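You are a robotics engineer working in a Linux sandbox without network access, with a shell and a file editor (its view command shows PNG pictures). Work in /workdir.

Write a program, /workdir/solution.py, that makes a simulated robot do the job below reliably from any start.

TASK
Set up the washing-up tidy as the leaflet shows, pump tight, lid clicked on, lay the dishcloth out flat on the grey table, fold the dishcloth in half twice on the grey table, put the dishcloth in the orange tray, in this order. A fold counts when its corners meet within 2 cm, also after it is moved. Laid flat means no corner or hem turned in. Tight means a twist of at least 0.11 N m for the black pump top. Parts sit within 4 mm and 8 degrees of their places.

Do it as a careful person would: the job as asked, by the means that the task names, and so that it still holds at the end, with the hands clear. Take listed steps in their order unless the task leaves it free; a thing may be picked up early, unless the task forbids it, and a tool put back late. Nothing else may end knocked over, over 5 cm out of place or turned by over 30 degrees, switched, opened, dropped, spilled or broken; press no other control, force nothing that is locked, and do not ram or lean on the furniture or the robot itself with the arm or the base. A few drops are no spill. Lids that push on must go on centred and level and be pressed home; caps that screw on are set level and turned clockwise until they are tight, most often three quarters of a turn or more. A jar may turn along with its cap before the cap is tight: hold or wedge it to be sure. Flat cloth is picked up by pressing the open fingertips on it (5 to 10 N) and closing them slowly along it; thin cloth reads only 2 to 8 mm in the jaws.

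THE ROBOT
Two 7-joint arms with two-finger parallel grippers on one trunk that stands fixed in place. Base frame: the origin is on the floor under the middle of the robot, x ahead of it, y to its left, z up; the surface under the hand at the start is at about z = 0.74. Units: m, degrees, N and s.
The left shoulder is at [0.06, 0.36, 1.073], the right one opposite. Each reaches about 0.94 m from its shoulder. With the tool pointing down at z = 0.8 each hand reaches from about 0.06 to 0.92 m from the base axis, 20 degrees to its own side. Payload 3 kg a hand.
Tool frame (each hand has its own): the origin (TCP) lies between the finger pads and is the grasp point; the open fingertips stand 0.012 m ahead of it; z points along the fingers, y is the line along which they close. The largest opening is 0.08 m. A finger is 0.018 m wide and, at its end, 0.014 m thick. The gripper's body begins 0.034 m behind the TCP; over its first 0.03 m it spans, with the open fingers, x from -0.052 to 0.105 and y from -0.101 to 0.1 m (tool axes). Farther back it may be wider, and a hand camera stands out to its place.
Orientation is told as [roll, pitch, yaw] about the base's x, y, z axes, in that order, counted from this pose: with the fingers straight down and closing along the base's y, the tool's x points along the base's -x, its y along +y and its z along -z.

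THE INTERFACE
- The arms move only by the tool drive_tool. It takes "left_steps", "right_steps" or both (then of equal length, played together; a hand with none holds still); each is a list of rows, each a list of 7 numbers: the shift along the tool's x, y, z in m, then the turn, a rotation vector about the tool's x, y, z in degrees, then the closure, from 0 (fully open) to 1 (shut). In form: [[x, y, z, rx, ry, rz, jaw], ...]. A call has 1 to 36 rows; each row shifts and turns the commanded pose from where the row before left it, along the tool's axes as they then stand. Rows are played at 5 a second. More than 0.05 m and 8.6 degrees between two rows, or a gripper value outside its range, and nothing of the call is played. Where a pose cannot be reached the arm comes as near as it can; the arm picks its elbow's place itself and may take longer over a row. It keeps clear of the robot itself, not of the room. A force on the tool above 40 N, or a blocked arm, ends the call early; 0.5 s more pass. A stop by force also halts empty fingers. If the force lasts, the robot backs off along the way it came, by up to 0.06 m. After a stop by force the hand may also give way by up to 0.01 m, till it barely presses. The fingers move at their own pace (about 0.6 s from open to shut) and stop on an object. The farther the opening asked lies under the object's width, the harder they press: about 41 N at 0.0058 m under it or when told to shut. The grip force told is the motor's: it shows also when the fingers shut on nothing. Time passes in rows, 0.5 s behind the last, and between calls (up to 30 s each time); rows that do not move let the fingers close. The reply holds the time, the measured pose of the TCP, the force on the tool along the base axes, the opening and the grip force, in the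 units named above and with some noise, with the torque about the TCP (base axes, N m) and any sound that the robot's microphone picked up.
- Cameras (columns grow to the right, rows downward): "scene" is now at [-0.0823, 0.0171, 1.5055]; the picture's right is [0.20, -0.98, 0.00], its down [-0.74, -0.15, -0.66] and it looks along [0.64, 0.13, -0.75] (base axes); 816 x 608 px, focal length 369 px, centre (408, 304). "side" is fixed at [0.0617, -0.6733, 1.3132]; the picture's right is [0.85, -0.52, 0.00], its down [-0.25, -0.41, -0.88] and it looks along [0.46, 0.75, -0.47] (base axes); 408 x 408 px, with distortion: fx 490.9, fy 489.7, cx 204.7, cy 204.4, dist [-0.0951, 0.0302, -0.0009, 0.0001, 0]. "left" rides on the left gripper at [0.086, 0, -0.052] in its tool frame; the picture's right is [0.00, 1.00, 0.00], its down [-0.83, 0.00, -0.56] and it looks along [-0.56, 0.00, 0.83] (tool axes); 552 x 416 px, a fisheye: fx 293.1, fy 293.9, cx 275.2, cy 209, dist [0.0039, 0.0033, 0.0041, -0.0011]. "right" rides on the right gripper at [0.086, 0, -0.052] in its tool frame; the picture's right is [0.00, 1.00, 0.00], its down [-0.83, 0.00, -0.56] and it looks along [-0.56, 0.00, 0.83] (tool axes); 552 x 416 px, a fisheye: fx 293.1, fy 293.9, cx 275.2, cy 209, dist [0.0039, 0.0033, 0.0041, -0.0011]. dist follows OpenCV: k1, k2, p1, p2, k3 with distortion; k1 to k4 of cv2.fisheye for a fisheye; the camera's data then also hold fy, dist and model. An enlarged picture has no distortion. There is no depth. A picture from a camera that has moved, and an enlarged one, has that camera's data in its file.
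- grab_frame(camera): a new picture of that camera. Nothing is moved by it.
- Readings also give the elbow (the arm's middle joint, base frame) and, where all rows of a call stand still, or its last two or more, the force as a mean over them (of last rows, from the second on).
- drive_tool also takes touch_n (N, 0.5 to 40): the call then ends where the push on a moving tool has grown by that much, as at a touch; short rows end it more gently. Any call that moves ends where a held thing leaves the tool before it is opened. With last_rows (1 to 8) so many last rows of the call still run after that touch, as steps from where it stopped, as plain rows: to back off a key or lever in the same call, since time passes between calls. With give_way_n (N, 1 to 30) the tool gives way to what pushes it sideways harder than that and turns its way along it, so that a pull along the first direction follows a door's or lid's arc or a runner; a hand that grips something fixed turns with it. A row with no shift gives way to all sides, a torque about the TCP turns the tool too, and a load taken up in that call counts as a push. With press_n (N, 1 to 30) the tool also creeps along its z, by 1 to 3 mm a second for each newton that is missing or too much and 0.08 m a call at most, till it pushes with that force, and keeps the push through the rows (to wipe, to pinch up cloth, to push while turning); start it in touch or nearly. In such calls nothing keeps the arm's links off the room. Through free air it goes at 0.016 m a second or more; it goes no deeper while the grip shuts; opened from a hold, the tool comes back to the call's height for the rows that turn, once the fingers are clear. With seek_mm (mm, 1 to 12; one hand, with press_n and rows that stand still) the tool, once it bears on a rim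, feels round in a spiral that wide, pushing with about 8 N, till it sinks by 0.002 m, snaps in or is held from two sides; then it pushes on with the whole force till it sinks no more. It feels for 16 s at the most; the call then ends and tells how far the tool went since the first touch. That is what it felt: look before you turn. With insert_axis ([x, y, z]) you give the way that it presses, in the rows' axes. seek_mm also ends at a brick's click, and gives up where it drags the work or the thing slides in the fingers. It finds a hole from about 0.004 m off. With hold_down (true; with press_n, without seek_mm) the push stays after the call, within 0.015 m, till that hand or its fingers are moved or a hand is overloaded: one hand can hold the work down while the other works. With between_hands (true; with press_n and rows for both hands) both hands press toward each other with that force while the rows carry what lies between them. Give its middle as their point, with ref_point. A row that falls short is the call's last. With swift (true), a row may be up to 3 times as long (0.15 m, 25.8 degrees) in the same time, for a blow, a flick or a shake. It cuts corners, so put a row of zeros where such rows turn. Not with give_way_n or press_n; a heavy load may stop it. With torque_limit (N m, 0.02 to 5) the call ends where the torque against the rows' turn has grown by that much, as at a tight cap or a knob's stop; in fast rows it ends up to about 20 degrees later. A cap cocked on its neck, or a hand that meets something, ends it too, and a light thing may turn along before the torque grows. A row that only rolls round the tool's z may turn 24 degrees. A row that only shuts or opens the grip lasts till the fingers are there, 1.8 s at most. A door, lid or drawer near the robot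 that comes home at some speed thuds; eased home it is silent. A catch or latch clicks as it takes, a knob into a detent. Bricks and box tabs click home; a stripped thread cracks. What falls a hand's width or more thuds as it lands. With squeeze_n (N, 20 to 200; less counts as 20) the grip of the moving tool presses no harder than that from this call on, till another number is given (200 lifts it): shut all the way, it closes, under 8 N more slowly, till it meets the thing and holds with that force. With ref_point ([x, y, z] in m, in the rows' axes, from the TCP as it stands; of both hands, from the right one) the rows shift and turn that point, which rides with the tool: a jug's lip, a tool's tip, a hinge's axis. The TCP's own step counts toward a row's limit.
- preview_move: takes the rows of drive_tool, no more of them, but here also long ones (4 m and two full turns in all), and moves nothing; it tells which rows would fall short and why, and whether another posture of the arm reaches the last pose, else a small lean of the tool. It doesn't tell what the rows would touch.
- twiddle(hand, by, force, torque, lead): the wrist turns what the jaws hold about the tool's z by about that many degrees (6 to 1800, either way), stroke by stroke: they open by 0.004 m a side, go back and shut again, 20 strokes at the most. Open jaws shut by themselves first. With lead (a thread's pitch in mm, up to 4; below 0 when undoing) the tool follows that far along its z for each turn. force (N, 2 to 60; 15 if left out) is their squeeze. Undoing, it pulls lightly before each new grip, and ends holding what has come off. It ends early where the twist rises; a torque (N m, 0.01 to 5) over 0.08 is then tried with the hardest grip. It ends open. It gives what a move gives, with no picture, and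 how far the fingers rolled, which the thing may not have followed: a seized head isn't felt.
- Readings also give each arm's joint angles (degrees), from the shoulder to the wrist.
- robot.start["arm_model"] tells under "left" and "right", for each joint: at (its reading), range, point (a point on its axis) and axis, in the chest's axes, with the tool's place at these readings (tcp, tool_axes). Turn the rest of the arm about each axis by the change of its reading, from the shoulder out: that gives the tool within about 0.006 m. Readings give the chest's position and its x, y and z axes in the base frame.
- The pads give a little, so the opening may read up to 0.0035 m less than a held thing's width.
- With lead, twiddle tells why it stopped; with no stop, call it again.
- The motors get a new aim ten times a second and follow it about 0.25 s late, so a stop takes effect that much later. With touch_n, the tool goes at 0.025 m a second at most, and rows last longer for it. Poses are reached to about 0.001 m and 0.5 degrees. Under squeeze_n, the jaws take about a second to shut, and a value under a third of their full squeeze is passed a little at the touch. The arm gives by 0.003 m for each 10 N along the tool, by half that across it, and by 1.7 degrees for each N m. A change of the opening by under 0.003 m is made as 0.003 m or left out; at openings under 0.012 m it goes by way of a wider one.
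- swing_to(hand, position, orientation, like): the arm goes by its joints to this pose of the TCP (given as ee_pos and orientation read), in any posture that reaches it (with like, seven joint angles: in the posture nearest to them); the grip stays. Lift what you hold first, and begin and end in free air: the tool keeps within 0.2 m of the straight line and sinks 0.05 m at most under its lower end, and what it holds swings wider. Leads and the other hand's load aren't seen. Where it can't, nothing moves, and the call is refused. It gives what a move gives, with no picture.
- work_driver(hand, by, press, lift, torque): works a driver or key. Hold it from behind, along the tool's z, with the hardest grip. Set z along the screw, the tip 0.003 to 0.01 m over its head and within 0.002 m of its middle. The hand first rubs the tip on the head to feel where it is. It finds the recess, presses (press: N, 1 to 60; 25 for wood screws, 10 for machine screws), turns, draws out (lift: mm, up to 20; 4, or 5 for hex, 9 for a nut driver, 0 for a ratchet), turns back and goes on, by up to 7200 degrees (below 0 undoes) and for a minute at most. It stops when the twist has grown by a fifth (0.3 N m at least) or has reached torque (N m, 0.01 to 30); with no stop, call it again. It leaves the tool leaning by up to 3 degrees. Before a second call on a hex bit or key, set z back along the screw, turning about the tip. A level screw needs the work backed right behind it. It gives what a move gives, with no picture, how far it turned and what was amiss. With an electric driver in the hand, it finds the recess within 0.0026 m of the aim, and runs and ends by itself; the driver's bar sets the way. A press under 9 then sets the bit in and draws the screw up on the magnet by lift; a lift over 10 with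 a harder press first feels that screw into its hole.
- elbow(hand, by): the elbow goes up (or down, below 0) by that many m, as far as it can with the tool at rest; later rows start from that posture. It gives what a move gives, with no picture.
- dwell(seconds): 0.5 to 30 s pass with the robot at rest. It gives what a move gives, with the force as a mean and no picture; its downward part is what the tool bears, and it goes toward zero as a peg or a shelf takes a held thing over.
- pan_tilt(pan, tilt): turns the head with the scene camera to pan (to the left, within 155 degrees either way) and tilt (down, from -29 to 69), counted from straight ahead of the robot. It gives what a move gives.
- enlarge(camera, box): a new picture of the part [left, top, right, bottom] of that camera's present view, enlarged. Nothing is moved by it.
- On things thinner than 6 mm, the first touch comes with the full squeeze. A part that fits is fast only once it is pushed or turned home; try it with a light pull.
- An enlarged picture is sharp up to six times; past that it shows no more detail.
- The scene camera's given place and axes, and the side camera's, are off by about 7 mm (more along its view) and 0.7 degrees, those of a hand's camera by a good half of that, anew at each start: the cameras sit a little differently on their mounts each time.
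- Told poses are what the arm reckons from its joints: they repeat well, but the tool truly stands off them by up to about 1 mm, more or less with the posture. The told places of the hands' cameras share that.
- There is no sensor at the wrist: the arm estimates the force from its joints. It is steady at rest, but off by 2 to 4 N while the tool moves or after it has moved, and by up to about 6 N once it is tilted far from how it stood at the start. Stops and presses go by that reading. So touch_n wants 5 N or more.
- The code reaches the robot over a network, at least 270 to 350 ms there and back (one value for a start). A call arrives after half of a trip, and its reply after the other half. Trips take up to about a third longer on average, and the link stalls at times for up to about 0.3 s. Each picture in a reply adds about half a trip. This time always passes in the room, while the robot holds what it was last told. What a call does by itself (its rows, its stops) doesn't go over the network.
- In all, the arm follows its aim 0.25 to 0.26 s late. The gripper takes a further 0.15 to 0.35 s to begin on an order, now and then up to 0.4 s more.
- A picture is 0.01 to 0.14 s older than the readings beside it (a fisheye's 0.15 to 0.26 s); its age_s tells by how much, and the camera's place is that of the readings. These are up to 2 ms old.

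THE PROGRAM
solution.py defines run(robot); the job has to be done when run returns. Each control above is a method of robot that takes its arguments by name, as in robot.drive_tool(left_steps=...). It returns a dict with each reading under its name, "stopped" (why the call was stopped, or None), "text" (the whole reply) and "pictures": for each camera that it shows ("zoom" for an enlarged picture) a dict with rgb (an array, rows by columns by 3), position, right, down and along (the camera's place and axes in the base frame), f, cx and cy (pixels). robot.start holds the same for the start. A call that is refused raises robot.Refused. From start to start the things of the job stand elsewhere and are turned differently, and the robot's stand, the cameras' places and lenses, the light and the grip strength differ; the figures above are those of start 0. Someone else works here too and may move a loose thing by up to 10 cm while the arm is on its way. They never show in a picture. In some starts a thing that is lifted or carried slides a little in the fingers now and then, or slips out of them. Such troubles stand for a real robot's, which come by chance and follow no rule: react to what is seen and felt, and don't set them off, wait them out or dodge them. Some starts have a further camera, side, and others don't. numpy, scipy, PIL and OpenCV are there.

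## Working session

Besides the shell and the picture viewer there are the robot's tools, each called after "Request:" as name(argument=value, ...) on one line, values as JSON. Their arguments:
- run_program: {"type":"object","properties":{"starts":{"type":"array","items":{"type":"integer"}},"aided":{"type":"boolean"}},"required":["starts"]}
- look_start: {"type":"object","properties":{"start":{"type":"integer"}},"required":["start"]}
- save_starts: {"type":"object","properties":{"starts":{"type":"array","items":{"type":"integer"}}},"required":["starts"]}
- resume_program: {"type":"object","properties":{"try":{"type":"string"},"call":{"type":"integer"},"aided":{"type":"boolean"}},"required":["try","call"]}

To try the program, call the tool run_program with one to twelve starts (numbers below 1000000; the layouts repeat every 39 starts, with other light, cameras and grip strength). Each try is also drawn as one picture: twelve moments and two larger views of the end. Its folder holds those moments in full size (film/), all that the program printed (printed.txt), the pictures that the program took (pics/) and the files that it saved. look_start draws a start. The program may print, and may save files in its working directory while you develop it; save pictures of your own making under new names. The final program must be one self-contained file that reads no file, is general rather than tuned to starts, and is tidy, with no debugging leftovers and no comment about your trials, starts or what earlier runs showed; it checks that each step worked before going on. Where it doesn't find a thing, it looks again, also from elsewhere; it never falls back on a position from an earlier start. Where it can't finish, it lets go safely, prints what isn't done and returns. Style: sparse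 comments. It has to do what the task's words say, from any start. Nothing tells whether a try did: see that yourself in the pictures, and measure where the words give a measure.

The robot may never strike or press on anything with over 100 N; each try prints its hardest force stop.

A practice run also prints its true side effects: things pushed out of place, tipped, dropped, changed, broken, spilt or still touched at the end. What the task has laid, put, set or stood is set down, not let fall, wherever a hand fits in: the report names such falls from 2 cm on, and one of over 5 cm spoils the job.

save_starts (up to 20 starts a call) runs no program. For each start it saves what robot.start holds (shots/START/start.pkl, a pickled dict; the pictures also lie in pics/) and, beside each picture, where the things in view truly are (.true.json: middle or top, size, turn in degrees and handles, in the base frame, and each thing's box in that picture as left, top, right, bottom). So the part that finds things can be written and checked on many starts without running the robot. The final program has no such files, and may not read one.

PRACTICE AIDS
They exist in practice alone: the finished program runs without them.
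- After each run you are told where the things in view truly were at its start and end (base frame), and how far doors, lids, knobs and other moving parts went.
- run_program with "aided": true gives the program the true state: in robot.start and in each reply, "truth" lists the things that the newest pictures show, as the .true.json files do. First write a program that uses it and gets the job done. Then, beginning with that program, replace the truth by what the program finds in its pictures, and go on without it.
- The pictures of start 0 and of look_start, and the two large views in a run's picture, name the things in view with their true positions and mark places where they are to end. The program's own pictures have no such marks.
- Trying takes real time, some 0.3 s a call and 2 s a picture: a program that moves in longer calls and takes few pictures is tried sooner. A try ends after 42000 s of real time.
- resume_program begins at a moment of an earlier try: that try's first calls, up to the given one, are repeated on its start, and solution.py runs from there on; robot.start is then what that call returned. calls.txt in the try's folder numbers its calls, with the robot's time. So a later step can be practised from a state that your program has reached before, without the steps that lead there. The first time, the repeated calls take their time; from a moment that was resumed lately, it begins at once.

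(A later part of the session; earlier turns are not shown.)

```bash
cd /workdir; cat src/b_room.py src/c_view.py; cat dev/cl2.py
```

```text
# ---------------------------------------------------------------- the things

# Round parts as stacked cylinders (radius, from, to) on their own z axis; the pump's spout lies along its x.
ROUND = {
    'bottle': [(0.025, 0, 0.076), (0.02, 0.076, 0.082), (0.013, 0.082, 0.098)],
    'dish': [(0.028, 0, 0.028)],
    'brush': [(0.0235, 0, 0.03), (0.016, 0.03, 0.064)],
    'tin': [(0.022, 0, 0.075)],
    'lid': [(0.0225, 0, 0.017)],
    'pump': [(0.003, 0, 0.05), (0.017, 0.05, 0.0675), (0.01, 0.0675, 0.09)]}
BOXES = {'base': (0.216, 0.08, 0.022), 'block': (0.048, 0.048, 0.056), 'tray': (0.19, 0.24, 0.022)}
WELLS = {'bottle': (-0.07, 0.026), 'dish': (0.0, 0.029), 'tin': (0.07, 0.023)}
WELL_FLOOR = 0.006
COLLAR = 0.059


def upright(pos, yaw=0.0):
    return Pose(np.array(pos, float), spin(yaw * UP))


def on(pose, local):
    return pose.pos + np.asarray(local, float) @ pose.axes.T


def solids_of(name, pose):
    if name in BOXES:
        return [box(on(pose, UP * BOXES[name][2] / 2), BOXES[name], pose.axes)]
    if name == 'leaflet':
        return [box(on(pose, (0.096, 0, 0.1325)), (0.012, 0.43, 0.335), pose.axes @ spin([0, 36, 0]))]
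    solids = [cylinder(pose.pos, pose.axes[:, 2], *part) for part in ROUND[name]]
    if name == 'pump':
        solids.append(box(on(pose, (0.02, 0, 0.0833)), (0.028, 0.007, 0.007), pose.axes))
    return solids


def spheres_of(name, pose):
    rims = [(r * np.cos(a), r * np.sin(a), z) for r, *ends in ROUND[name] for z in ends for a in np.arange(8) * np.pi / 4]
    return balls(on(pose, rims), 0.002)


class Room:
    """What is known of where things are."""

    def __init__(self):
        self.things = {}
        self.wall = None
        self.front = None
        self.cloth = np.zeros((0, 4))

    def solids(self, *without):
        solids = [half_space(TABLE * UP, UP), half_space(vec(0, self.wall, 0), vec(0, -1, 0)),
                  half_space(vec(self.front + 0.705, 0, 0), vec(-1, 0, 0)),
                  box(vec(self.front + 0.4, self.wall - 1.4, 0.5), (0.9, 1.0, 0.86)),
                  cylinder(vec(-0.1, 0, 0), UP, 0.13, 0, 1.7)]
        if len(self.cloth) and 'cloth' not in without:
            solids.append(cluster(self.cloth))
        return solids + [s for name, pose in self.things.items() if name not in without for s in solids_of(name, pose)]

    def seat(self, name):
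        if name in WELLS:
            return on(self.things['base'], (WELLS[name][0], 0, WELL_FLOOR))
        holder, height = {'pump': ('bottle', 0.036), 'brush': ('dish', 0.004), 'lid': ('tin', 0.069)}[name]
        return self.things[holder].pos + height * UP
# ---------------------------------------------------------------- pictures

LENS_AT = vec(0.086, 0, -0.052)
CLEAR_SIGHT = unit(vec(-0.375, 0, 0.927))  # middle of what a hand camera sees past the fingers


class View:
    """A picture and its camera; `mount` corrects the camera's place and turn in the frame `holder`."""

    def __init__(self, picture, holder=np.eye(3), mount=np.zeros(6)):
        self.rgb = np.asarray(picture['rgb'], np.float32)
        self.told = Pose(vec(picture['position']), Rotation.from_matrix(np.c_[picture['right'], picture['down'], picture['along']]).as_matrix())
        self.focal = vec(picture['f'], picture.get('fy', picture['f']))
        self.centre = vec(picture['cx'], picture['cy'])
        self.fisheye = np.r_[1, picture['dist']][::-1] if picture.get('model') == 'fisheye' else None
        self.holder = holder
        self.correct(mount)

    def correct(self, mount):
        self.pos = self.told.pos + self.holder @ mount[:3]
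        self.axes = spin(self.holder @ mount[3:]) @ self.told.axes

    def project(self, points):
        d = (points - self.pos) @ self.axes
        if self.fisheye is None:
            return self.centre + self.focal * d[..., :2] / np.maximum(d[..., 2:], 1e-6)
        off = np.maximum(norm(d[..., :2]), 1e-9)
        angle = np.arctan2(off, d[..., 2])
        return self.centre + self.focal * d[..., :2] * (angle * np.polyval(self.fisheye, angle ** 2) / off)[..., None]

    def rays(self, pixels):
        flat = (pixels - self.centre) / self.focal
        depth = np.ones(flat.shape[:-1])
        if self.fisheye is not None:
            angle = off = np.maximum(norm(flat), 1e-9)
            for _ in range(4):
                angle = off / np.polyval(self.fisheye, angle ** 2)
            depth = off / np.tan(angle)
        return unit(np.concatenate([flat, depth[..., None]], -1)) @ self.axes.T

    def on_plane(self, pixels, z):
        rays = self.rays(pixels)
        return self.pos + rays * ((z - self.pos[2]) / rays[..., 2])[..., None]

    def sample(self, points, image=None):
        pixels = self.project(points).astype(np.float32)
        return cv2.remap(self.rgb if image is None else image, pixels[..., 0], pixels[..., 1], cv2.INTER_LINEAR)


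def ground_grid(centre, half, step, yaw=0.0):
    """Points of a level square, rows running against its x and columns against its y."""
    line = -np.arange(-half, half + step / 2, step)
    return centre + line[:, None, None] * heading(yaw) + line[None, :, None] * heading(yaw + 90)


def viewpoints(target, distance, leans=(0, 10, 20), yaws=np.arange(-180, 180, 15.0)):
    options = []
    for lean in leans:
        for yaw in yaws:
            axes = tool_axes(yaw, 22 - lean)
            options.append((target - axes @ (distance * CLEAR_SIGHT + LENS_AT), axes, abs(lean - leans[0]) / 10, None))
    return options
CLOTH = (0.33, 0.275)
Tip = namedtuple('Tip', 'pos inward fill')
Pinch = namedtuple('Pinch', 'pos inward opening slack', defaults=[0])
# A way to take a corner: its place down the side hem and along the held one, closing direction, opening, where the cloth leaves the jaws,
# the step back that lays the flap out, and the shift and pull as the jaws open.
Nip = namedtuple('Nip', 'down along angle opening foot jog shift pull')
NIPS = {'bis': Nip(0.014, 0.014, 45, 0.036, (0.027, 0.027), 0, 0.022, 0.004),
        'cross': Nip(0.022, 0.022, -45, 0.046, (0.022, 0.03), 0, 0, 0.004),
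        'hem1': Nip(0.028, 0.014, 0, 0.058, (0.057, 0.018), 0, 0.03, 0.008),
        'hem2': Nip(0.055, 0.014, 0, 0.058, (0.084, 0.018), 0.022, 0.03, 0.04)}
Stop = namedtuple('Stop', 'pos inward share tilt', defaults=[1, 0])
Hold = namedtuple('Hold', 'station flip skew lean end_lean')


def disc(radius):
    return cv2.getStructuringElement(cv2.MORPH_ELLIPSE, (2 * radius + 1,) * 2)


class Outline:
    STEP = 0.001

    def __init__(self, view, centre, half=0.3):
        self.grid = ground_grid(at_height(centre, TABLE + 0.003), half, self.STEP)
        self.image = view.sample(self.grid)
        red, green, blue = np.log(cv2.GaussianBlur(self.image, (0, 0), 1.0) + 6).transpose(2, 0, 1)
        tint, warmth = green - (red + blue) / 2, green - red
        grey = (np.abs(tint - 0.015) < 0.05) & (np.abs(warmth) < 0.25) & (green > 3.5)
        tint, warmth = tint - np.median(tint[grey]), warmth - np.median(warmth[grey])
        cells = cv2.morphologyEx(((tint > 0.17) & (warmth > 0.15)).astype(np.uint8), cv2.MORPH_OPEN, disc(1))
        mask = cv2.dilate(cells, disc(10)) & (tint > 0.055) & (warmth > 0.03)
        mask = cv2.morphologyEx(cv2.morphologyEx(mask, cv2.MORPH_CLOSE, disc(4)), cv2.MORPH_OPEN, disc(2))
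        contours = cv2.findContours(mask, cv2.RETR_EXTERNAL, cv2.CHAIN_APPROX_NONE)[0]
        contour = max(contours, key=cv2.contourArea)
        self.mask = cv2.drawContours(np.zeros_like(mask), [contour], 0, 1, -1)
        self.index = contour[:, 0, 1], contour[:, 0, 0]
        self.edge = self.grid[self.index]
        self.area = self.mask.sum() * self.STEP ** 2
        self.centre = self.grid[self.mask > 0].mean(0)

    def tips(self):
        kernel = disc(26).astype(np.float32)
        fill = cv2.filter2D(self.mask.astype(np.float32), -1, kernel / kernel.sum())[self.index]
        tips = []
        for i in np.flatnonzero((fill <= ndimage.minimum_filter1d(fill, 51, mode='wrap')) & (fill < 0.42)):
            near = (self.mask > 0) & (norm(self.grid - self.edge[i]) < 0.04)
            if all(norm(self.edge[i] - tip.pos) > 0.02 for tip in tips):
                tips.append(Tip(self.edge[i], unit(self.grid[near].mean(0) - self.edge[i]), fill[i]))
        return tips

    def quad(self):
        """Corners where straight lines fitted to the four sides meet."""
        rect = cv2.boxPoints(cv2.minAreaRect((self.edge[:, :2] * 1000).astype(np.float32))) / 1000
        lines = []
        for a, b in zip(rect, np.roll(rect, -1, 0)):
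            along = unit(b - a)
            out = vec(along[1], -along[0])
            s, d = (self.edge[:, :2] - a) @ along / norm(b - a), (self.edge[:, :2] - a) @ out
            side = (s > 0.15) & (s < 0.85) & (np.abs(d) < 0.04)
            slope, offset = np.polyfit(s[side], d[side], 1) if side.sum() > 20 else (0, 0)
            lines.append((a + offset * out, b - a + slope * out))
        return np.array([vec(p + u * np.linalg.solve(np.c_[u, -v], q - p)[0], TABLE) for (p, u), (q, v) in zip(lines, lines[1:] + lines[:1])])


def cloth_truth(say=None):
    c = _LOG['truth']['dishcloth']
    if say is not None: log('CLOTH', say, c['own_corners'], c['lies_open'], c['top_z'], {k: v for k, v in c.items() if k not in ('own_corners', 'lies_open', 'top_z', 'name', 'centre', 'corners', 'box')} or '')
    return np.array(c['own_corners']), c['lies_open']


def spins(v):
    return spin(v.reshape(-1, 3)).reshape(v.shape + (3,))


def cloth_axes(hand, style, pos, inward, share=1, tilt=0):
    """Closing along `inward`, leaning about that line; high up, the tool also leans out to spare the arm's reach."""
    flip, skew, lean, end_lean = np.asarray(style, float).T
    inward, lean, tilt = np.broadcast_arrays(inward + (1 - share) * skew, lean + share * (end_lean - lean), tilt)
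    axes = spins(lean[..., None] * heading(inward)) @ spins(tilt[..., None] * heading(inward + 90)) @ spins((inward + flip)[..., None] * UP) @ tool_axes(0)
    wrist = pos - 0.207 * axes[..., 2] - hand.chain.points[0]
    excess = np.clip(norm(wrist) - 0.755, 0, 0.1) * np.clip((pos[..., 2] - TABLE - 0.04) / 0.06, 0, 1)
    return spins(300 * excess[..., None] * unit(np.cross(wrist, UP))) @ axes


class Laundry:
    def __init__(self, body, room):
        self.body, self.room = body, room
        self.hands = body.left, body.right
        self.n = 0
        self.lane = room.wall - 0.459 - 0.16
        self.near = max(room.front + 0.012, 0.34)
        self.centre = vec(self.near + 0.165, self.lane, TABLE)
        self.holds = {}

    def solids(self):
        return self.room.solids('cloth', *self.ignored)
    ignored = ()

    def park(self, hand):
        pos = vec(0.4, self.lane + 0.36 * hand.side, 1.08)
        if norm(hand.pos - pos) > 0.03:
            options = [(pos, tool_axes(yaw), abs(yaw) / 50, None) for yaw in (0, -20, 20)]
            hand.swing(hand.stations(options, self.solids(), hand.gap, 0.0), self.solids())

    def look(self, hand, tag=''):
        r = self.body.call('grab_frame', camera=hand.name)
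        return View(r['pictures'][hand.name], hand.axes)

    def scene(self, tag):
        self.body.call('enlarge', camera='scene', box=[320, 190, 600, 400]); cloth_truth(tag)

    def survey(self, tag, centre=None, distance=0.45):
        hand = self.body.right
        centre = self.centre if centre is None else centre
        self.park(hand.other)
        hand.swing(hand.stations(viewpoints(centre, distance), self.solids(), hand.gap, 0.0), self.solids())
        r = self.body.call('enlarge', camera=hand.name, box=[110, 0, 440, 295])
        outline = Outline(View(r['pictures']['zoom']), centre)
        C, op = cloth_truth(tag)
        im = outline.image[..., ::-1].astype(np.uint8).copy(); self.n += 1
        px = lambda p: (int((outline.grid[0, 0, 1] - p[1]) * 1000), int((outline.grid[0, 0, 0] - p[0]) * 1000))
        for i, c in enumerate(C): cv2.circle(im, px(c), 2, (0, 0, 255), -1); cv2.putText(im, str(i), px(c), 0, 0.5, (0, 255, 255))
        cv2.putText(im, '%s %.2f' % (tag, op), (75, 110), 0, 0.7, (0, 255, 255), 2)
        cv2.imwrite('top%02d.png' % self.n, im[70:530, 70:530])
        return outline

    def tray_grips(self, pose):
        ahead = max((s * pose.axes[:, 1] for s in (1, -1)), key=lambda a: a[0])
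        return at_height(pose.pos - 0.1185 * ahead, TABLE + 0.02), bearing(ahead)

    def slide_tray(self, goal):
        hand, room = self.body.right, self.room
        rim, yaw = self.tray_grips(room.things['tray'])
        end, end_yaw = self.tray_grips(goal)
        hand.set_gap(0.03)
        options = [(rim, tool_axes(yaw + turn, pitch), abs(pitch) / 10, None) for turn in (-90, 90) for pitch in (0, -15, 15)]
        stations = hand.stations(options, room.solids('cloth', 'tray'), 0.03, 0.07)
        corner = vec(min(rim[0], end[0]), (end if end[0] > rim[0] else rim)[1], rim[2])
        way = np.vstack([np.linspace(rim, corner, 4), np.linspace(corner, end, 10)])
        turned = np.r_[np.linspace(0, 1, 4), np.ones(10)] if end[0] > rim[0] else np.r_[np.zeros(4), np.linspace(0, 1, 10)]
        axes = spins(turned[:, None, None] * (end_yaw - yaw) * UP) @ np.array([s.axes for s in stations])
        q, fine = hand.chain.follow(np.array([s.q for s in stations]), np.broadcast_to(way[:, None], axes.shape[:-1]), axes)
        extra = 20 * ~fine.all(0) + np.maximum(15 - hand.chain.leeway(q).min(0), 0) / 5 + crowding(clearance(room.solids('cloth', 'tray')[1:], hand.hull(q)).min(0))
        stations = sorted((s._replace(cost=s.cost + e) for s, e in zip(stations, extra)), key=lambda s: s.cost); log('   tray cost %.1f' % stations[0].cost)
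        station = hand.swing(stations, room.solids('cloth'))
        hand.move(station.pos, touch_n=8)
        hand.set_gap(0)
        axes = spin((end_yaw - yaw) * UP) @ station.axes
        if end[0] > rim[0]: self.duet({hand: [(vec(rim[0], end[1], rim[2]), axes), (end, axes)]}, step=0.025, turn=4)
        else: self.duet({hand: [(vec(end[0], rim[1], rim[2]), station.axes), (end, axes)]}, step=0.025, turn=4)
        hand.set_gap(0.03)
        hand.move(hand.pos + 0.1 * UP)
        room.things['tray'] = goal

    def plan(self, pinches, courses):
        """Postures from which the hands can pinch and then follow their courses of (position, closing direction)."""
        solids, plans = self.solids(), []
        for hand, pinch in pinches.items():
            low = at_height(pinch.pos, TABLE + 0.021)
            styles = lattice([-90, 90], np.linspace(-pinch.slack, pinch.slack, 5 if pinch.slack else 1), [0, -15, 15, -30, 30], [0])
            options = [(low, axes, abs(style[1]) / 20 + abs(style[2]) / 15, tuple(style[:3])) for style, axes in zip(styles, cloth_axes(hand, styles, low, pinch.inward, 0))]
            stations = hand.stations(options, solids, pinch.opening, 0.07, alone=True, keep=len(options))
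            stations = [s for i, s in enumerate(stations) if sum(s.tag == t.tag for t in stations[:i]) < 2]
            holds = [Hold(s, *s.tag, lean) for s in stations for lean in (0, -15, 15, -30, 30) if abs(lean - s.tag[2]) <= (30 if pinch.slack else 15)]
< truncated lines 289-382 >
... [(path[-1][0] + s * pulls[h], *path[-1][1:]) for s in np.linspace(0, 1, 5)]
        self.body.play(paths)

    def rise(self, hands):
        middle = np.mean([h.aim.pos for h in hands], 0)
        self.duet({h: [(at_height(h.aim.pos, max(h.aim.pos[2] + 0.02, TABLE + 0.06)), None),
                       (at_height(h.aim.pos + 0.02 * unit(h.aim.pos - middle), max(h.aim.pos[2] + 0.04, TABLE + 0.11)), None)] for h in hands}, check=False)

    def laying(self, depth, foot, away):
        """Way of the hands that lays down a cloth of this depth, held `foot` from its hem."""
        hanging, far = depth - foot, min(self.room.front + 0.44, 0.815)
        first = max(self.room.front + 0.015, self.near - 0.03)
        start, end = (first, first + hanging + 0.03) if away else (min(far - 0.01, self.near + depth + 0.06), self.near + 0.015 + foot)
        profile = [(0, hanging + 0.06), (0.06, hanging + 0.01), (0.33, 0.72 * hanging), (0.6, 0.43 * hanging), (0.88, 0.07), (1, 0.036 + 0.012 * (foot > 0.07))]
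        return [vec(start + s * (end - start), self.lane, TABLE + h) for s, h in profile]

    def plan_spread(self, tips, nips, centre, edge):
        left, right = self.hands
        across = at_height(tips[0].pos - tips[1].pos, 0)
        swing = wrap(90 - bearing(across))
        if abs(swing) > 115:
            return 99, None
        away = (centre - tips[0].pos) @ np.cross(across, UP) < 0
        nips, pinches, senses = dict(zip(self.hands, nips)), {}, {}
        for hand, tip in zip(self.hands, tips):
            nip, senses[hand] = nips[hand], hand.side * (1 if away else -1)
            down = bearing(tip.inward) - 45 * senses[hand]
            pinches[hand] = Pinch(tip.pos + nip.down * heading(down) + nip.along * heading(down + 90 * senses[hand]), down + senses[hand] * nip.angle, nip.opening, self.slack)
        across = pinches[left].pos - pinches[right].pos
        middle, span = at_height(pinches[right].pos + across / 2, TABLE + 0.1), norm(across)
        way = self.laying(sum(CLOTH) - edge, np.mean([n.foot[0] for n in nips.values()]), away)
        top = vec(np.clip(way[0][0], self.near + 0.08, 0.68), self.lane + 0.015, 1.1)
        closing, lifts, courses = {}, {}, {}
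        for hand, pinch in pinches.items():
            turn = swing + wrap(180 * away + senses[hand] * nips[hand].angle - pinch.inward - swing)
            closing[hand] = pinch.inward + turn
            arm = hand.side * unit(across) / 2
            lifts[hand] = [(middle - 0.03 * UP + arm * max(0.92 * span, 0.19), pinch.inward, 0)] + [
                (middle + s * (top - middle) + spin(s * wrap(90 - bearing(across)) * UP) @ arm * max(0.92 * span, 0.205), pinch.inward + s * turn, s) for s in np.linspace(0, 1, 9)[1:]]
            out = vec(0, hand.side * (edge / 2 - nips[hand].foot[1]), 0)
            courses[hand] = lifts[hand] + [(p + out, closing[hand], 1) for p in [top, *way, at_height(way[-1] + nips[hand].shift * heading(180 * (not away)), TABLE + 0.02)]]
        cost, holds = self.plan(pinches, courses)
        return cost + 2 * (not away), (pinches, holds, lifts, top, closing, away, nips)
    slack = 20

    def give_up(self, pinches):
        self.let_go({h: np.zeros(3) for h in pinches}, {h: p.opening for h, p in pinches.items()}); self.rise(list(pinches))

    def spread(self, plan):
        left, right = self.hands
        pinches, holds, lifts, top, closing, away, nips = plan
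        if len(self.pinch(pinches, holds, 8)) < 2:
            return self.give_up(pinches)
        if norm(left.pos - right.pos) < 0.19:
            self.duet({h: [(h.pos + 0.015 * UP, None)] for h in pinches}, check=False)
            if self.follow({h: lift[:1] for h, lift in lifts.items()}, step=0.005, touch_n=7)['stopped']:
                log('   TOO SHORT'); return self.give_up(pinches)
        else:
            self.follow({h: lift[:1] for h, lift in lifts.items()})
        self.follow({h: lift[1:] for h, lift in lifts.items()}, step=0.048, turn=8.4)
        if min(left.gap, right.gap) > 0.0008:
            self.duet({h: [(top + vec(0, 0.21 * h.side, 0), None)] for h in pinches}, step=0.0035, touch_n=5, check=False)
        span = norm(left.pos - right.pos)
        edge = span + sum(n.foot[1] for n in nips.values())
        log('   SPAN %.3f edge %.3f' % (span, edge), 'away' if away else 'toward'); self.scene('hang')
        depth = 0.24 if edge > 0.375 else CLOTH[1] if edge > 0.305 else CLOTH[0]
        ahead = heading(180 * (not away))
        way = self.laying(depth, np.mean([n.foot[0] for n in nips.values()]), away)
        self.follow({h: [(p + vec(0, (span / 2 - 0.002) * h.side, 0), closing[h], 1) for p in way] for h in pinches}, step=0.03)
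        for h in pinches: self.look(h)
        cloth_truth('laid')
        self.bear({h: h.aim.pos + nips[h].jog * heading(closing[h]) for h in pinches}, 4)
        self.let_go({h: -nips[h].shift * heading(closing[h]) for h in pinches}, {h: nips[h].opening + 0.002 for h in pinches},
                    {h: (nips[h].pull + 0.006) * ahead + vec(0, 0.003 * h.side, 0) for h in pinches})
        for h in pinches: self.look(h)
        self.rise(self.hands)
        return True

    def plan_drape(self, points, inward, opening, length, place, direction, roll, low, shift=0.0, height=0.0, twists=None, run_up=0.03):
        """Pinch at the points, lift till `length` hangs, and lay it down moving along `direction`, ending over `place`."""
        plans = []
        middle = np.mean(points, 0)
        for hands in (self.hands, self.hands[::-1]):
            for swing in twists or {wrap(direction - inward), wrap(direction - inward + 180)}:
                if abs(swing) > 125 and not twists: continue
                ahead = heading(direction)
                offset = -shift * heading(direction - swing)
                high = length + 0.04 + height
                start, top = at_height(middle, TABLE + high), at_height(place - (length + run_up) * ahead, TABLE + high)
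                way = [(at_height(middle + offset, TABLE + z), 0) for z in (0.05, 0.5 * high)] + [(start + s * (top - start), s * swing) for s in np.linspace(0, 1, 7)]
                way += [(at_height(place - back * ahead, TABLE + z), swing) for back, z in (
                    (length + run_up - 0.005, length + 0.02), (0.68 * length, 0.62 * length + 0.005), (0.35 * length, 0.3 * length + low - 0.01), (0.02, low + 0.01), (0, low))]
                pinches = {h: Pinch(p + offset, inward, opening) for h, p in zip(hands, points)}
                courses = {h: [(p + spin(t * UP) @ (point - middle), inward + t, min(n / 8, 1), max(n - 10, 0) / 3 * roll * (heading(inward + t) @ ahead))
                               for n, (p, t) in enumerate(way)] for h, point in zip(hands, points)}
                cost, holds = self.plan(pinches, courses)
                plans.append((cost + abs(swing) / 90, pinches, holds, courses, direction))
        return min(plans, key=lambda p: p[0]) if plans else (99,)

    def drape(self, plan, force, least=0.0012, undo=False):
        cost, pinches, holds, courses, direction = plan
        hands, ahead = list(pinches), heading(direction)
        self.pinch(pinches, holds, force)
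        if min(h.gap for h in hands) < least:
            self.give_up(pinches); return False
        self.follow({h: c[:9] for h, c in courses.items()}, step=0.025)
        self.scene('hang')
        self.follow({h: c[9:] for h, c in courses.items()}, step=0.02)
        for h in hands: self.look(h)
        cloth_truth('laid')
        if undo:
            self.bear({h: h.aim.pos for h in hands}, 4)
        self.let_go({h: (0.02 if undo else 0.016) * ahead for h in hands}, {h: 0.04 if undo else 0.03 for h in hands})
        self.rise(hands)
        return True


def fake_quad(q, stage): return q


def spread_of(C): return norm(C[:, None] - C).max()


def run(robot):
    body, room = Body(robot), Room()
    eyes = TrueEyes(body, room)
    k = STARTS.index(start_no())
    try:
        job = Laundry(body, room)
        job.park(body.left); job.park(body.right); eyes.look('scene')
        home = room.things['tray']
        job.slide_tray(upright((min(room.front + 0.45, 0.825) + 0.12, room.wall - 0.459 - 0.33, TABLE), 90))
        centre = room.cloth[:, :3].mean(0)
        job.slow = k % 2 == 1
        misses, passes, used = 0, 0, set()
        for attempt in range(7):
            outline = job.survey('pass%d' % attempt, centre if passes == 0 else None)
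            C, op = cloth_truth()
            log('RESULT pass', passes, op, norm(C - np.roll(C, 1, 0)).round(3), (C[:, 2] * 1000 - 741).round())
            if passes >= 2 and op >= 0.98 or passes >= 3 and op >= 0.94 or passes == 4 or attempt == 6: break
            tips = outline.tips()
            which = [int(norm((C - t.pos)[:, :2]).argmin()) if norm((C - t.pos)[:, :2]).min() < 0.022 else None for t in tips]
            style = ['corner', 'hem1', 'hem2'][k % 3] if op > 0.75 else ['corner', 'hem1'][(k // 2 + misses) % 2]
            names = [style if style != 'corner' else 'bis' if w in (1, 3) else 'cross' for w in which]
            job.slack = 10 if op > 0.75 else 25
            pairs = []
            for i, a in enumerate(tips):
                for j, b in enumerate(tips[:i]):
                    d = norm(a.pos - b.pos)
                    score = (which[i] is not None) + (which[j] is not None) + 2 * d - 4 * abs(a.fill - 0.25) - 4 * abs(b.fill - 0.25)
                    edge = CLOTH[1]
                    if None not in (which[i], which[j]):
                        score += {0: -3, 1: 2, 2: 0, 3: 2}[abs(which[i] - which[j])]
                        if {which[i], which[j]} in ({0, 3}, {1, 2}): edge = CLOTH[0]
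                        score -= 30 * (C[which[i], 2] + C[which[j], 2] - 2 * TABLE) + 0.3 * len({which[i], which[j]} & used)
                    if d > 0.15: pairs.append((score, i, j, edge))
            pairs.sort(reverse=True)
            plans = []
            for score, i, j, edge in pairs[:4]:
                for order in ((i, j), (j, i)):
                    cost, plan = job.plan_spread([tips[n] for n in order], [NIPS[names[n]] for n in order], outline.centre, edge)
                    if plan: log('   option', [(which[n], names[n]) for n in order], 'score %.2f cost %.1f' % (score, cost))
                    if plan and plan[1]: plans.append((cost - 12 * score, [(which[n], names[n]) for n in order], plan))
                if plans and min(p[0] for p in plans) + 12 * score < 12: break
            _, chosen, plan = min(plans, key=lambda p: p[0])
            log('CHOSEN', chosen)
            if job.spread(plan): passes += 1; used = {c[0] for c in chosen}
            else: misses += 1
        if op < 0.85: return

        # fold 1
        opening, shift = [(0.058, 0), (0.044, 0.0035), (0.058, 0.0035)][k // 2 % 3]
        roll, low = 0, 0.022
        for attempt in range(2):
            quad = fake_quad(outline.quad(), 0)
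            mids = (quad + np.roll(quad, -1, 0)) / 2
            i = int(norm(mids[1] - mids[3]) < norm(mids[0] - mids[2]))
            a, b = mids[i], mids[i + 2]; half = norm(mids[1 - i] - mids[3 - i]) / 2
            u = unit(b - a)
            plans = []
            for direction in (70, -70, 110, -110):
                place = vec(job.near + 0.17, job.lane + 0.02, TABLE) + (half / 2 - opening / 2) * heading(direction)
                plans.append(job.plan_drape([a + 0.02 * u, b - 0.02 * u], bearing(u) + 90, opening, half - opening / 2, place, direction, roll, low, shift))
            log('   fold1 options', [round(p[0], 1) for p in plans])
            plan = min(plans, key=lambda p: p[0])
            if job.drape(plan, 8): break
            outline = job.survey('missed'); opening += 0.012
        else: return
        outline = job.survey('fold1', distance=0.38); C, op = cloth_truth()
        first = plan[4]
        D = norm(C[:, None] - C) + np.eye(4)
        log('RESULT fold1', k, (opening, shift), first, D.min(1).round(3), op, _LOG['truth']['dishcloth']['top_z'])

        # fold 2
        opening, force = [(0.058, 8), (0.068, 8), (0.078, 8), (0.058, 5)][k // 3]
        roll, low, shift = [(0, 0.021, 0), (0, 0.024, 0.007), (25, 0.034, 0)][k % 3]
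        for attempt in range(3):
            quad = fake_quad(outline.quad(), (1, first))
            mids = (quad + np.roll(quad, -1, 0)) / 2
            i = int(norm(mids[1] - mids[3]) < norm(mids[0] - mids[2]))
            a, b = sorted((mids[i], mids[i + 2]), key=lambda p: p @ heading(first)); half = norm(mids[1 - i] - mids[3 - i]) / 2
            u = unit(b - a)
            points = [a + 0.016 * u, b - 0.024 * u]
            job.thick = 0.002
            plans = []
            for direction in (0, 180):
                place = vec(job.near + 0.15, job.lane + 0.09, TABLE) + (half / 2 - opening / 2) * heading(direction)
                plans.append(job.plan_drape(points, bearing(u) + 90, opening, half - opening / 2, place, direction, roll, low, shift))
            log('   fold2 options', [round(p[0], 1) for p in plans])
            plan = min(plans, key=lambda p: p[0])
            if job.drape(plan, force, 0.0031 if attempt < 2 else 0.001): break
            outline = job.survey('missed', distance=0.38); opening = [0.066, 0.056][attempt % 2]; force = 11
        else: return
        outline = job.survey('fold2', place, distance=0.34); C, op = cloth_truth()
        log('RESULT fold2', k, (opening, force, roll, low, shift), plan[4], '%.3f' % spread_of(C), ((C - C.mean(0))[:, :2] * 1000).round().tolist(), op, _LOG['truth']['dishcloth']['top_z'])

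        # carry
        quad = fake_quad(outline.quad(), (2, plan[4]))
        job.slide_tray(home)
        mids = (quad + np.roll(quad, -1, 0)) / 2
        crease = mids[np.argmax(mids @ heading(plan[4]))]
        inward = unit(quad.mean(0) - crease); length = 2 * norm(quad.mean(0) - crease)
        job.thick = 0.005; job.ignored = ('tray',)
        centre, opening = [(0.025, 0.058), (0.012, 0.044), (0.03, 0.076)][k // 2 % 3]
        length -= centre + opening / 2 - 0.01
        ahead = max((s * home.axes[:, 1] for s in (1, -1)), key=lambda a: -a @ inward)
        direction = bearing(ahead)
        plan = job.plan_drape([crease + centre * inward], bearing(inward), opening, length, at_height(home.pos + 0.035 * ahead, TABLE), direction, 0, 0.036, height=0.02, twists=[wrap(direction - bearing(-inward))])
        log('   carry cost %.1f' % plan[0])
        if job.drape(plan, 9, undo=k % 2 == 0):
            job.survey('moved', home.pos, distance=0.34); C, op = cloth_truth()
            log('RESULT moved', k, (centre, opening), '%.3f' % spread_of(C), ((C - C.mean(0))[:, :2] * 1000).round().tolist(), op, _LOG['truth']['dishcloth']['top_z'])
    except Trouble as e:
        log('TROUBLE', e); print('TROUBLE', e)


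STARTS = [11, 9, 0, 10, 12, 15, 16, 19, 14, 7, 4, 13]
```

```bash
cd /workdir; cat dev/asm0.py dev/aided.py dev/devhead.py dev/fake.py dev/data.py dev/pic.py dev/sheet.py dev/truth.py dev/build.py dev/t1.py
```

```text
# Grip heights over the part's foot, and how far the foot goes into its seat.
GRIPS = {'bottle': (0.069, 0.074), 'dish': (0.029,), 'brush': (0.052,), 'tin': (0.052, 0.062), 'lid': (0.0185,)}
WIDTH = {'bottle': 0.05, 'dish': 0.056, 'brush': 0.032, 'tin': 0.044, 'lid': 0.045, 'pump': 0.034}
SINK = {'bottle': 0.016, 'dish': 0.016, 'brush': 0.024, 'tin': 0.016, 'lid': 0.006}
YAWS = np.arange(-180, 180, 10.0)
RISE = 0.12


class Assembly:
    def __init__(self, body, room, eyes):
        self.body, self.room, self.eyes, self.hand = body, room, eyes, body.left

    def park(self, hand, pos):
        options = [(vec(pos), tool_axes(yaw), abs(yaw) / 50, None) for yaw in (0, -20, 20)]
        hand.swing(hand.stations(options, self.room.solids(), hand.gap, 0.0), self.room.solids())

    def stations_at(self, name, foot, pitch, gap, heights, rise=RISE, holder=None):
        options = [(foot + h * UP, tool_axes(yaw, pitch), 30 * (h - heights[0]), (pitch, h)) for yaw in YAWS for h in heights]
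        near = solids_of(name, upright(foot))
        return self.hand.stations(options, self.room.solids(name, holder), gap, rise, near=near, margin=0.0005 if holder else 0.003)

    def plan_carry(self, name):
        best = None
        for pitch in (0, 10, -10, 20, -20, 30, -30, 40, -40):
            if best and best[0] < abs(pitch) / 10:
                break
            for h in GRIPS[name]:
                h += 0.009 * abs(np.sin(np.radians(pitch))) * (name in ('dish', 'lid'))
                picks = self.stations_at(name, self.room.things[name].pos, pitch, min(WIDTH[name] + 0.02, OPEN), [h])
                puts = picks and self.put_stations(name, pitch, h)
                if puts:
                    cost = abs(pitch) / 10 + picks[0].cost + puts[0].cost + 30 * (h - GRIPS[name][0])
                    if not best or cost < best[0]:
                        best = cost, picks
        if not best:
            raise Trouble(f'the {name} cannot be reached')
        log('plan', name, round(best[0], 2), best[1][0].tag, 'room %.4f' % best[1][0].room, np.round(best[1][0].q))
        return best[1]

    def put_stations(self, name, pitch, h):
        holder = {'brush': 'dish', 'lid': 'tin'}.get(name, 'base')
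        return self.stations_at(name, self.room.seat(name), pitch, WIDTH[name] + 0.008, [h], holder=holder)

    def pick(self, name, stations):
        hand, room = self.hand, self.room
        hand.set_gap(min(WIDTH[name] + 0.02, OPEN))
        station = hand.swing(stations, room.solids())
        was = room.things[name]
        self.eyes.look()
        hand.move(station.pos + 0.06 * UP, touch_n=8)
        self.eyes.look()
        if norm(room.things[name].pos - was.pos) > 0.004:
            hand.move(station.above)
            return None
        if hand.move(station.pos, touch_n=8)['stopped']:
            raise Trouble('touched')
        hand.set_gap(0)
        show(name)
        hand.move(station.above, step=0.02)
        show(name)
        self.held = Pose((was.pos - station.pos) @ station.axes, station.axes.T @ was.axes)
        hand.load = spheres_of(name, self.held)
        room.things.pop(name)
        return station

    def put(self, name, station):
        hand, room = self.hand, self.room
        station = hand.swing(self.put_stations(name, *station.tag), room.solids(), level=12)
        self.eyes.look(); show(name); room.things.pop(name, None)
        pos = room.seat(name) + station.tag[1] * UP
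        hand.move(pos + (SINK[name] + 0.012) * UP, station.axes)
        hand.move(pos - 0.006 * UP, touch_n=6, step=0.004)
        log('   short by %.4f' % (hand.pos[2] - pos[2]))
        if hand.pos[2] - pos[2] > 0.003:
            hand.press(10, 10, seek_mm=4)
            log('   short by %.4f' % (hand.pos[2] - pos[2]))
        if name == 'lid':
            for f in (10, 20, 30):
                hand.press(f, 10); show(name, 'tin')
            hand.move(hand.pos + 0.01 * UP, step=0.002); show(name, 'tin')
            hand.move(pos - 0.006 * UP, touch_n=6, step=0.004)
        hand.set_gap(WIDTH[name] + 0.008)
        hand.load = np.zeros((0, 4))
        hand.move(hand.pos + RISE * UP)
        self.eyes.look(); show(name, 'base')

    def carry(self, name):
        station = None
        while not station:
            station = self.pick(name, self.plan_carry(name))
        self.put(name, station)

    def collar_grips(self, pose, pitch, yaws=YAWS):
        return [(on(pose, (0, 0, 0.062)), pose.axes @ tool_axes(yaw, pitch), 0, (pitch, yaw)) for yaw in yaws]

    def pump_puts(self, pitch, yaw):
        options = [self.collar_grips(upright(self.room.seat('pump'), y), pitch, [yaw])[0] for y in YAWS]
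        return self.hand.stations(options, self.room.solids('pump', 'bottle'), 0.06, 0.09, near=solids_of('bottle', self.room.things['bottle']))

    def plan_pump(self):
        pump, best = self.room.things['pump'], None
        lying = pump.axes[2, 2] < 0.7
        level = bearing(np.cross(UP, pump.axes[:, 2]) @ pump.axes) + 90
        for pitch in (45, 35, 55, -45, -35, -55, 25) if lying else (0, 15, -15, 30, -30):
            if best and best[0] < 5:
                break
            options = self.collar_grips(pump, pitch, (level, level + 180) if lying else [y for y in YAWS if abs(wrap(y, 180)) <= 5])
            picks = self.hand.stations(options, self.room.solids('pump'), 0.054, RISE, near=solids_of('pump', pump), margin=0.0015)
            puts = picks and self.pump_puts(*picks[0].tag)
            log('   pump pitch', pitch, picks and picks[0].cost, puts and puts[0].cost)
            if puts and (not best or picks[0].cost + puts[0].cost < best[0]):
                best = picks[0].cost + puts[0].cost, picks
        if not best:
            raise Trouble('the pump cannot be reached')
        log('plan', 'pump', round(best[0], 2), best[1][0].tag, 'room %.4f' % best[1][0].room, np.round(best[1][0].q))
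        return best[1]

    def fit_pump(self):
        hand, room = self.hand, self.room
        station = None
        while not station:
            station = self.pick('pump', self.plan_pump())
        station = hand.swing(self.pump_puts(*station.tag), room.solids())
        self.eyes.look(); show('pump', 'bottle'); room.things.pop('pump', None)
        hand.move(station.pos - 0.02 * UP, touch_n=5, step=0.004); show('pump', 'bottle')
        self.eyes.look()
        hand.press(8, 6); show('pump', 'bottle')
        if abs(station.tag[0]) > 20:
            hand.set_gap(0.06); show('pump', 'bottle')
            hand.load = np.zeros((0, 4))
            hand.move(hand.pos + 0.09 * UP)
            self.eyes.look(); show('pump', 'bottle')
            pump = room.things['pump']
            pump = upright(at_height(room.things['bottle'].pos, pump.pos[2]), bearing(pump.axes[:, 0]))
            options = self.collar_grips(pump, 0, [y for y in YAWS if abs(wrap(y, 180)) <= 5])
            station = hand.swing(hand.stations(options, room.solids('pump', 'bottle'), 0.06, 0.08), room.solids())
            self.eyes.look()
            hand.move(station.pos, touch_n=6)
            hand.set_gap(0); show('pump', 'bottle')
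        mode = start_no() // 39
        top = hand.pos + 0.003 * UP
        hand.move(top - 0.003 * UP); hand.set_gap(0.07)
        start = spin(45 * UP) @ hand.aim.axes
        for stroke in range(9 if mode in (0, 4) else 7):
            top = top - 0.0005 * UP * (stroke < 5)
            hand.move(top, start, turn=8); hand.set_gap(0)
            force = (10, 10, 10, 10, 10, 10, 16, 22, 28)[stroke] if mode in (0, 4) else 22
            hand.move(top - GIVE * force * UP)
            if mode in (0, 4):
                for k in range(1 if stroke < 4 else 4):
                    hand.move(axes=spin((-90 if stroke < 4 else -22.5) * UP) @ hand.aim.axes, turn=5)
            elif mode == 3 and stroke >= 4:
                log(self.body.call('twiddle', hand='left', by=40, torque=0.15, force=40, lead=2.5)['text'][-400:]); show('pump', 'bottle')
                hand.resync(True, False)
            else:
                hand.move(axes=spin(-90 * UP) @ hand.aim.axes, turn=5, torque_limit={1: 0.12, 2: 0.2, 3: 0.3}[mode])
            hand.move(top); hand.set_gap(0.07)
        hand.set_gap(OPEN)
        hand.move(hand.pos + 0.09 * UP)
        self.eyes.look(); show('pump', 'bottle', 'base')


def run(robot):
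    body, room = Body(robot), Room()
    eyes = TrueEyes(body, room)
    job = Assembly(body, room, eyes)
    try:
        job.park(body.right, (0.38, -0.4, 1.1))
        job.park(body.left, (0.42, 0.3, 1.1))
        eyes.look('scene'); eyes.look()
        if start_no() % 39 in (4, 14):
            job.carry('tin'); job.carry('lid')
        else:
            job.carry('bottle'); job.fit_pump()
    except Trouble as e:
        log('TROUBLE', e); print('TROUBLE', e)
NAMES = {'tidy base': 'base', 'brown soap bottle': 'bottle', 'black pump top': 'pump', 'pump block': 'block', 'brush dish': 'dish',
         'round pot brush': 'brush', 'steel tin': 'tin', 'wooden tin lid': 'lid', 'orange tray': 'tray', 'tidy leaflet': 'leaflet'}


def project(p, X):
    d = np.asarray(X, float) - p['position']; x = d @ p['right']; y = d @ p['down']; z = d @ p['along']
    if p.get('model') == 'fisheye':
        r = np.hypot(x, y) + 1e-12; t = np.arctan2(r, z); k = p['dist']; t2 = t * t
        s = t * (1 + t2 * (k[0] + t2 * (k[1] + t2 * (k[2] + t2 * k[3])))) / r
    else: s = 1 / np.maximum(z, 1e-6)
    return np.stack([p['cx'] + p['f'] * x * s, p['cy'] + p.get('fy', p['f']) * y * s], -1)


class TrueEyes:
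    def __init__(self, body, room):
        self.body, self.room = body, room
        self.side = None
        self.take(body.robot.start, body.robot.start['pictures'].get('left') if body.robot.start.get('pictures') else None)

    def look(self, camera='left'):
        r = self.body.call('grab_frame', camera=camera)
        self.take(r, r['pictures'][camera] if camera == 'left' else None)
        return r['pictures'][camera]

    def take(self, reply, pic):
        room = self.room
        for t in reply.get('truth', []):
            _LOG['truth'][t['name']] = t
            if t['name'] == 'grey table':
                room.wall, room.front = t['top'][1] + 0.459, t['top'][0] - 0.3525
                room.things.setdefault('leaflet', upright((t['top'][0] + 0.096, t['top'][1] + 0.17, TABLE)))
            if t['name'] == 'dishcloth':
                c = np.array(t['centre']); room.cloth = balls([vec(c[:2] + d, t['top_z'] - 0.06) for d in lattice([-0.03, 0.03], [-0.03, 0.03])], 0.06)
            n = NAMES.get(t['name'])
            if n is None: continue
            c = np.array(t['centre'])
            if n == 'leaflet':
                room.things[n] = upright(at_height(c, TABLE) - 0.0965 * heading(t['yaw'] + 90), t['yaw'] + 90)
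            elif n == 'pump':
                if t['tilt'] < 20:
                    s = heading(t['yaw'] - 90)
                    room.things[n] = upright(c - 0.0085 * s - 0.045 * UP, t['yaw'] - 90)
                else:
                    el = np.radians(90 - t['tilt'])
                    a = heading(t['yaw'] - 90) * np.cos(el) + UP * np.sin(el)
                    best = []
                    for sg in (1, -1):
                        s = sg * heading(t['yaw']) * np.cos(np.radians(24)) - UP * np.sin(np.radians(24))
                        s = unit(s - a * (s @ a))
                        P = Pose(c - 0.0085 * s - 0.045 * a, np.c_[s, np.cross(a, s), a])
                        v = 0
                        if pic is not None:
                            uv = project(pic, on(P, [(0.02, 0, 0.0833), (0.028, 0, 0.0833), (0, 0, 0.085), (0, 0, 0.06), (-0.012, 0, 0.06), (0.012, 0, 0.06)])).astype(int)
                            im = pic['rgb']; v = im[np.clip(uv[:, 1], 0, im.shape[0] - 1), np.clip(uv[:, 0], 0, im.shape[1] - 1)].mean()
                            v -= im[np.clip(project(pic, on(P, [(0, 0, 0.01), (0, 0, 0.025)])).astype(int)[:, 1], 0, im.shape[0] - 1), np.clip(project(pic, on(P, [(0, 0, 0.01), (0, 0, 0.025)])).astype(int)[:, 0], 0, im.shape[1] - 1)].mean() * 0.5
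                        best.append((v, sg, P))
                    if pic is not None or n not in room.things:
                        room.things[n] = min(best, key=lambda b: b[0])[2]
            else:
                room.things[n] = upright(c - t['size'][2] / 2 * UP, t['yaw'])


def show(*names):
    for k, t in _LOG['truth'].items():
        if NAMES.get(k) in names: log('   TRUE', NAMES[k], t['centre'], 'yaw', t['yaw'], 'tilt', t['tilt'], t['foot_top_z'], {a: b for a, b in t.items() if a not in ('name', 'centre', 'size', 'yaw', 'tilt', 'foot_top_z', 'box')} or '')
import os, sys, time, pickle
_LOG = {'f': None, 't0': time.time(), 'n': 0, 'truth': {}, 'rec': []}
def log(*a):
    if _LOG['f'] is None:
        _LOG['f'] = open('log.txt', 'w', buffering=1) if 'runs' in os.getcwd() else sys.stdout
        np.set_printoptions(precision=4, suppress=True, linewidth=220)
    print(*a, file=_LOG['f'])
def start_no():
    return int(os.getcwd().split('start')[-1].split('_')[0])
def trace(body, control, arguments, reply):
    _LOG['n'] += 1
    for t in reply.get('truth', []) or []:
        _LOG['truth'][t['name']] = t
    opts = {k: (np.round(v, 3).tolist() if isinstance(v, (list, float)) else v) for k, v in arguments.items() if not k.endswith('_steps') and k not in ('like', 'position', 'orientation', 'hand', 'insert_axis')}
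    hands = [h for h in (body.left, body.right) if h.name + '_steps' in arguments or arguments.get('hand') == h.name]
    n = [len(v) for k, v in arguments.items() if k.endswith('_steps')][:1]
    known = ('stopped', 'text', 't', 'chest position', 'chest axes', 'head pan, tilt', 'pictures', 'truth', 'taken')
    extra = {k: v for k, v in reply.items() if k not in known and not k.startswith(('left', 'right', 'stopped'))}
    s = ' '.join('%s%s o%s F%s T%s g%.4f' % (h.name[0].upper(), h.pos.tolist(), reply[h.name + '_orientation'], h.force.tolist(), np.round(h.torque, 2).tolist(), h.gap) for h in hands if h.name + '_ee_pos' in reply)
    extra.update({k[-10:]: v for k, v in reply.items() if k.endswith('mean force') and any(k.startswith(h.name) for h in hands) and 'press_n' in arguments})
    log('  #%d t%.1f %s%s %s %s %s %s' % (_LOG['n'], reply.get('t', -1), control[:5], n or '', opts or '', s.replace(', ', ','), 'STOP:' + reply['stopped'].split('; the comm')[0].replace('stopped in ', '').replace('the force on the tool changed by as much as was asked', 'touch') if reply.get('stopped') else '', extra or ''))
    _LOG['rec'].append((control, arguments, {k: v for k, v in reply.items() if k != 'pictures'}))
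    if 'runs' in os.getcwd():
        with open('rec.pkl', 'ab') as f: pickle.dump(_LOG['rec'][-1], f)
def resumed(robot):
    """Fills in what a resumed start lacks; tells whether this is a resumed run."""
    if 'arm_model' in robot.start and robot.start.get('t', 0) == 0: return False
    s = pickle.load(open('/workdir/shots/0/start.pkl', 'rb'))
    log('resumed with', [k for k in robot.start if not k.startswith(('left', 'right'))])
    robot.start.setdefault('arm_model', s['arm_model'])
    return True
"""Kinematic stand-in for the robot: only for catching coding errors and timing plans."""
import sys; sys.path.insert(0,'/workdir/dev')
import numpy as np, mod
from mod import *
from truth import truth, start
class Fake:
    class Refused(Exception): pass
    def __init__(s,n):
        s.start=dict(start(n)); s.T=truth(n); s.start['truth']=list(s.T.values()); s.b=Body(s); s.t=0; s.first=True
        s.q={h.name:h.q for h in (s.b.left,s.b.right)}; s.gap={'left':0.08,'right':0.08}
    def reply(s):
        r={'t':s.t,'stopped':None,'text':'','pictures':s.start['pictures']}
        for h in (s.b.left,s.b.right):
            p,a=h.chain.pose(s.q[h.name]); n=h.name
            r.update({n+'_ee_pos':p.round(4).tolist(),n+'_orientation':Rotation.from_matrix(a*[-1,1,-1]).as_euler('xyz',degrees=True).round(1).tolist(),n+'_ft_force':[0,0,0],n+'_ft_torque':[0,0,0],n+'_joint angles':s.q[n].round(1).tolist(),n+'_finger_gap':s.gap[n],n+'_grasp_force':0})
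        return r
    def swing_to(s,hand,position,orientation,like): s.q[hand]=np.array(like); s.t+=2; return s.reply()
    def drive_tool(s,left_steps=None,right_steps=None,**kw):
        for h,rows in ((s.b.left,left_steps),(s.b.right,right_steps)):
            if not rows: continue
            p,a=h.chain.pose(s.q[h.name])
            for r in rows:
                assert norm(np.array(r[:3]))<0.0501 and (norm(np.array(r[3:6]))<8.6 or abs(r[5])<24.01),r
                p=p+a@r[:3]; a=a@spin(r[3:6]); s.q[h.name]=h.chain.approach(s.q[h.name],p,a,3); s.gap[h.name]=0.08*(1-r[6])
        s.t+=0.8+0.2*len(left_steps or right_steps); return s.reply()
    def __getattr__(s,n): return lambda **kw: s.reply()
"""Pictures of earlier tries with their truth and the hand's pose."""
import glob,pickle,sys,numpy as np
sys.path.insert(0,'/workdir/dev')
import pic
def recs(d):
    f=open(d+'/rec.pkl','rb');R=[]
    while 1:
        try:R.append(pickle.load(f))
        except EOFError: return R
def shots(d):
    """(path, control, arguments, truth by name, last readings)"""
    P=[p for p in sorted(glob.glob(d+'/pics/*.png')) if '/000_' not in p]; out=[]; last={}; T={}
    for c,a,r in recs(d):
        last.update({k:v for k,v in r.items() if k.startswith(('left','right'))})
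        if c in('enlarge','grab_frame'):
            T={**T,**{t['name']:t for t in r.get('truth',[])}}
            out.append((P[len(out)],c,a,T,dict(last)))
    return out
import json,cv2,numpy as np
def load(path):
    p=json.load(open(path[:-4]+'.json'))
    for k in('position','right','down','along','dist'):
        if k in p: p[k]=np.array(p[k],float)
    p['rgb']=cv2.imread(path)[...,::-1].copy(); return p
import sys, numpy as np, cv2
def sheet(paths, out, cols=3, scale=1.0, labels=None):
    ims=[]
    for i,p in enumerate(paths):
        im=cv2.imread(p) if isinstance(p,str) else p.copy()
        if scale!=1: im=cv2.resize(im,None,fx=scale,fy=scale,interpolation=cv2.INTER_AREA if scale<1 else cv2.INTER_CUBIC)
        lab=labels[i] if labels else (p.replace('/pics','')[-28:] if isinstance(p,str) else str(i))
        cv2.putText(im,str(lab),(4,14),0,0.45,(0,255,255),1)
        ims.append(im)
    h=max(i.shape[0] for i in ims); w=max(i.shape[1] for i in ims)
    rows=(len(ims)+cols-1)//cols
    S=np.zeros((rows*h,cols*w,3),np.uint8)
    for i,im in enumerate(ims):
        r,c=divmod(i,cols); S[r*h:r*h+im.shape[0],c*w:c*w+im.shape[1]]=im
    cv2.imwrite(out,S)
if __name__=='__main__':
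    sheet(sys.argv[4:],sys.argv[1],int(sys.argv[2]),float(sys.argv[3]))
import json,glob,pickle,numpy as np
def truth(s):
    th={}
    for f in glob.glob(f'/workdir/shots/{s}/pics/*.true.json'):
        for t in json.load(open(f))['things']: th[t['name']]=t
    return th
def start(s): return pickle.load(open(f'/workdir/shots/{s}/start.pkl','rb'))
"""build.py [final] parts...: concatenates src parts into solution.py (or dev/mod.py with 'mod')."""
import sys,re
args=sys.argv[1:]
final='final' in args; mod='mod' in args
parts=[a for a in args if a not in('final','mod')]
out=[]
for i,p in enumerate(parts):
    s=open('/workdir/'+p).read().strip('\n')
    if final:
        s=re.sub(r'(?ms)^ *#DEV\{.*?#DEV\}\n?','',s)
        s='\n'.join(l for l in s.split('\n') if '#DEV' not in l).replace(' as e:',':')
    out.append(s)
    if i==0 and not final: out.append(open('/workdir/dev/devhead.py').read())
open('/workdir/dev/mod.py' if mod else '/workdir/solution.py','w').write('\n\n\n'.join(out)+'\n')
import sys; sys.path.insert(0,'/workdir/dev')
from fake import *
import time
for n in map(int,sys.argv[1:]):
    print('=====',n)
    mod.start_no=lambda:n
    f=Fake(n); f.start['pictures']['zoom']=f.start['pictures']['right']
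    orig=f.drive_tool; st={'n':0}
    def dt(**kw):
        if kw.get('touch_n')==5 and len(kw['left_steps'])>14: kw={k:v[:5] for k,v in kw.items() if 'steps' in k}; stop='touch'
        else: stop=None
        r=orig(**kw); r['stopped']=stop
        for h in('left','right'):
            if r[h+'_finger_gap']<0.001: r[h+'_finger_gap']=0.004
            if r[h+'_ee_pos'][2]<0.756: r[h+'_ft_force']=[0,0,12 if r[h+'_finger_gap']>0.01 else 8]
        return r
    f.drive_tool=dt
    t=f.T['grey table']['top']; x=max(t[0]-0.3525+0.012,0.34); y=t[1]-0.16
    def rect(c,a,b,d): return np.array([vec(c,TABLE)+i*a/2*heading(d)+j*b/2*heading(d+90) for i,j in((-1,1),(-1,-1),(1,-1),(1,1))])
    flat=rect((x+.165,y),.328,.276,0)
    def ct(say=None):
        c=f.T['dishcloth']
        if say and say.startswith('pass'): st['n']+=1
        if st['n']<2: return np.array(c['own_corners']),0.3
        if st['n']==2: return flat,0.9
        if say=='fold2' or st.get('f'): st['f']=1; return np.array([[x+0.08,y,TABLE]]*4),0.25
        return flat,0.99
    def tips(self):
        C=ct()[0]; m=C.mean(0)
        return [mod.Tip(at_height(c,TABLE),unit(at_height(m-c,0)),0.25) for c in C]
    O=mod.Outline
    class Out(O):
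        def __init__(s,*a):
            O.__init__(s,*a); s.centre=ct()[0].mean(0) if st['n'] else np.array(f.T['dishcloth']['centre'])
    Out.tips=tips; Out.quad=lambda s:None; mod.Outline=Out
    mod.cloth_truth=ct; mod.fake_quad=lambda q,s: flat if s==0 else rect((x+.17,y),.164,.276,s[1]) if s[0]==1 else rect((x+.15,y+.06),.138,.164,s[1])
    t0=time.time(); mod.run(f); print('cpu %.1f'%(time.time()-t0),'sim %.0f'%f.t); mod.Outline=O
```

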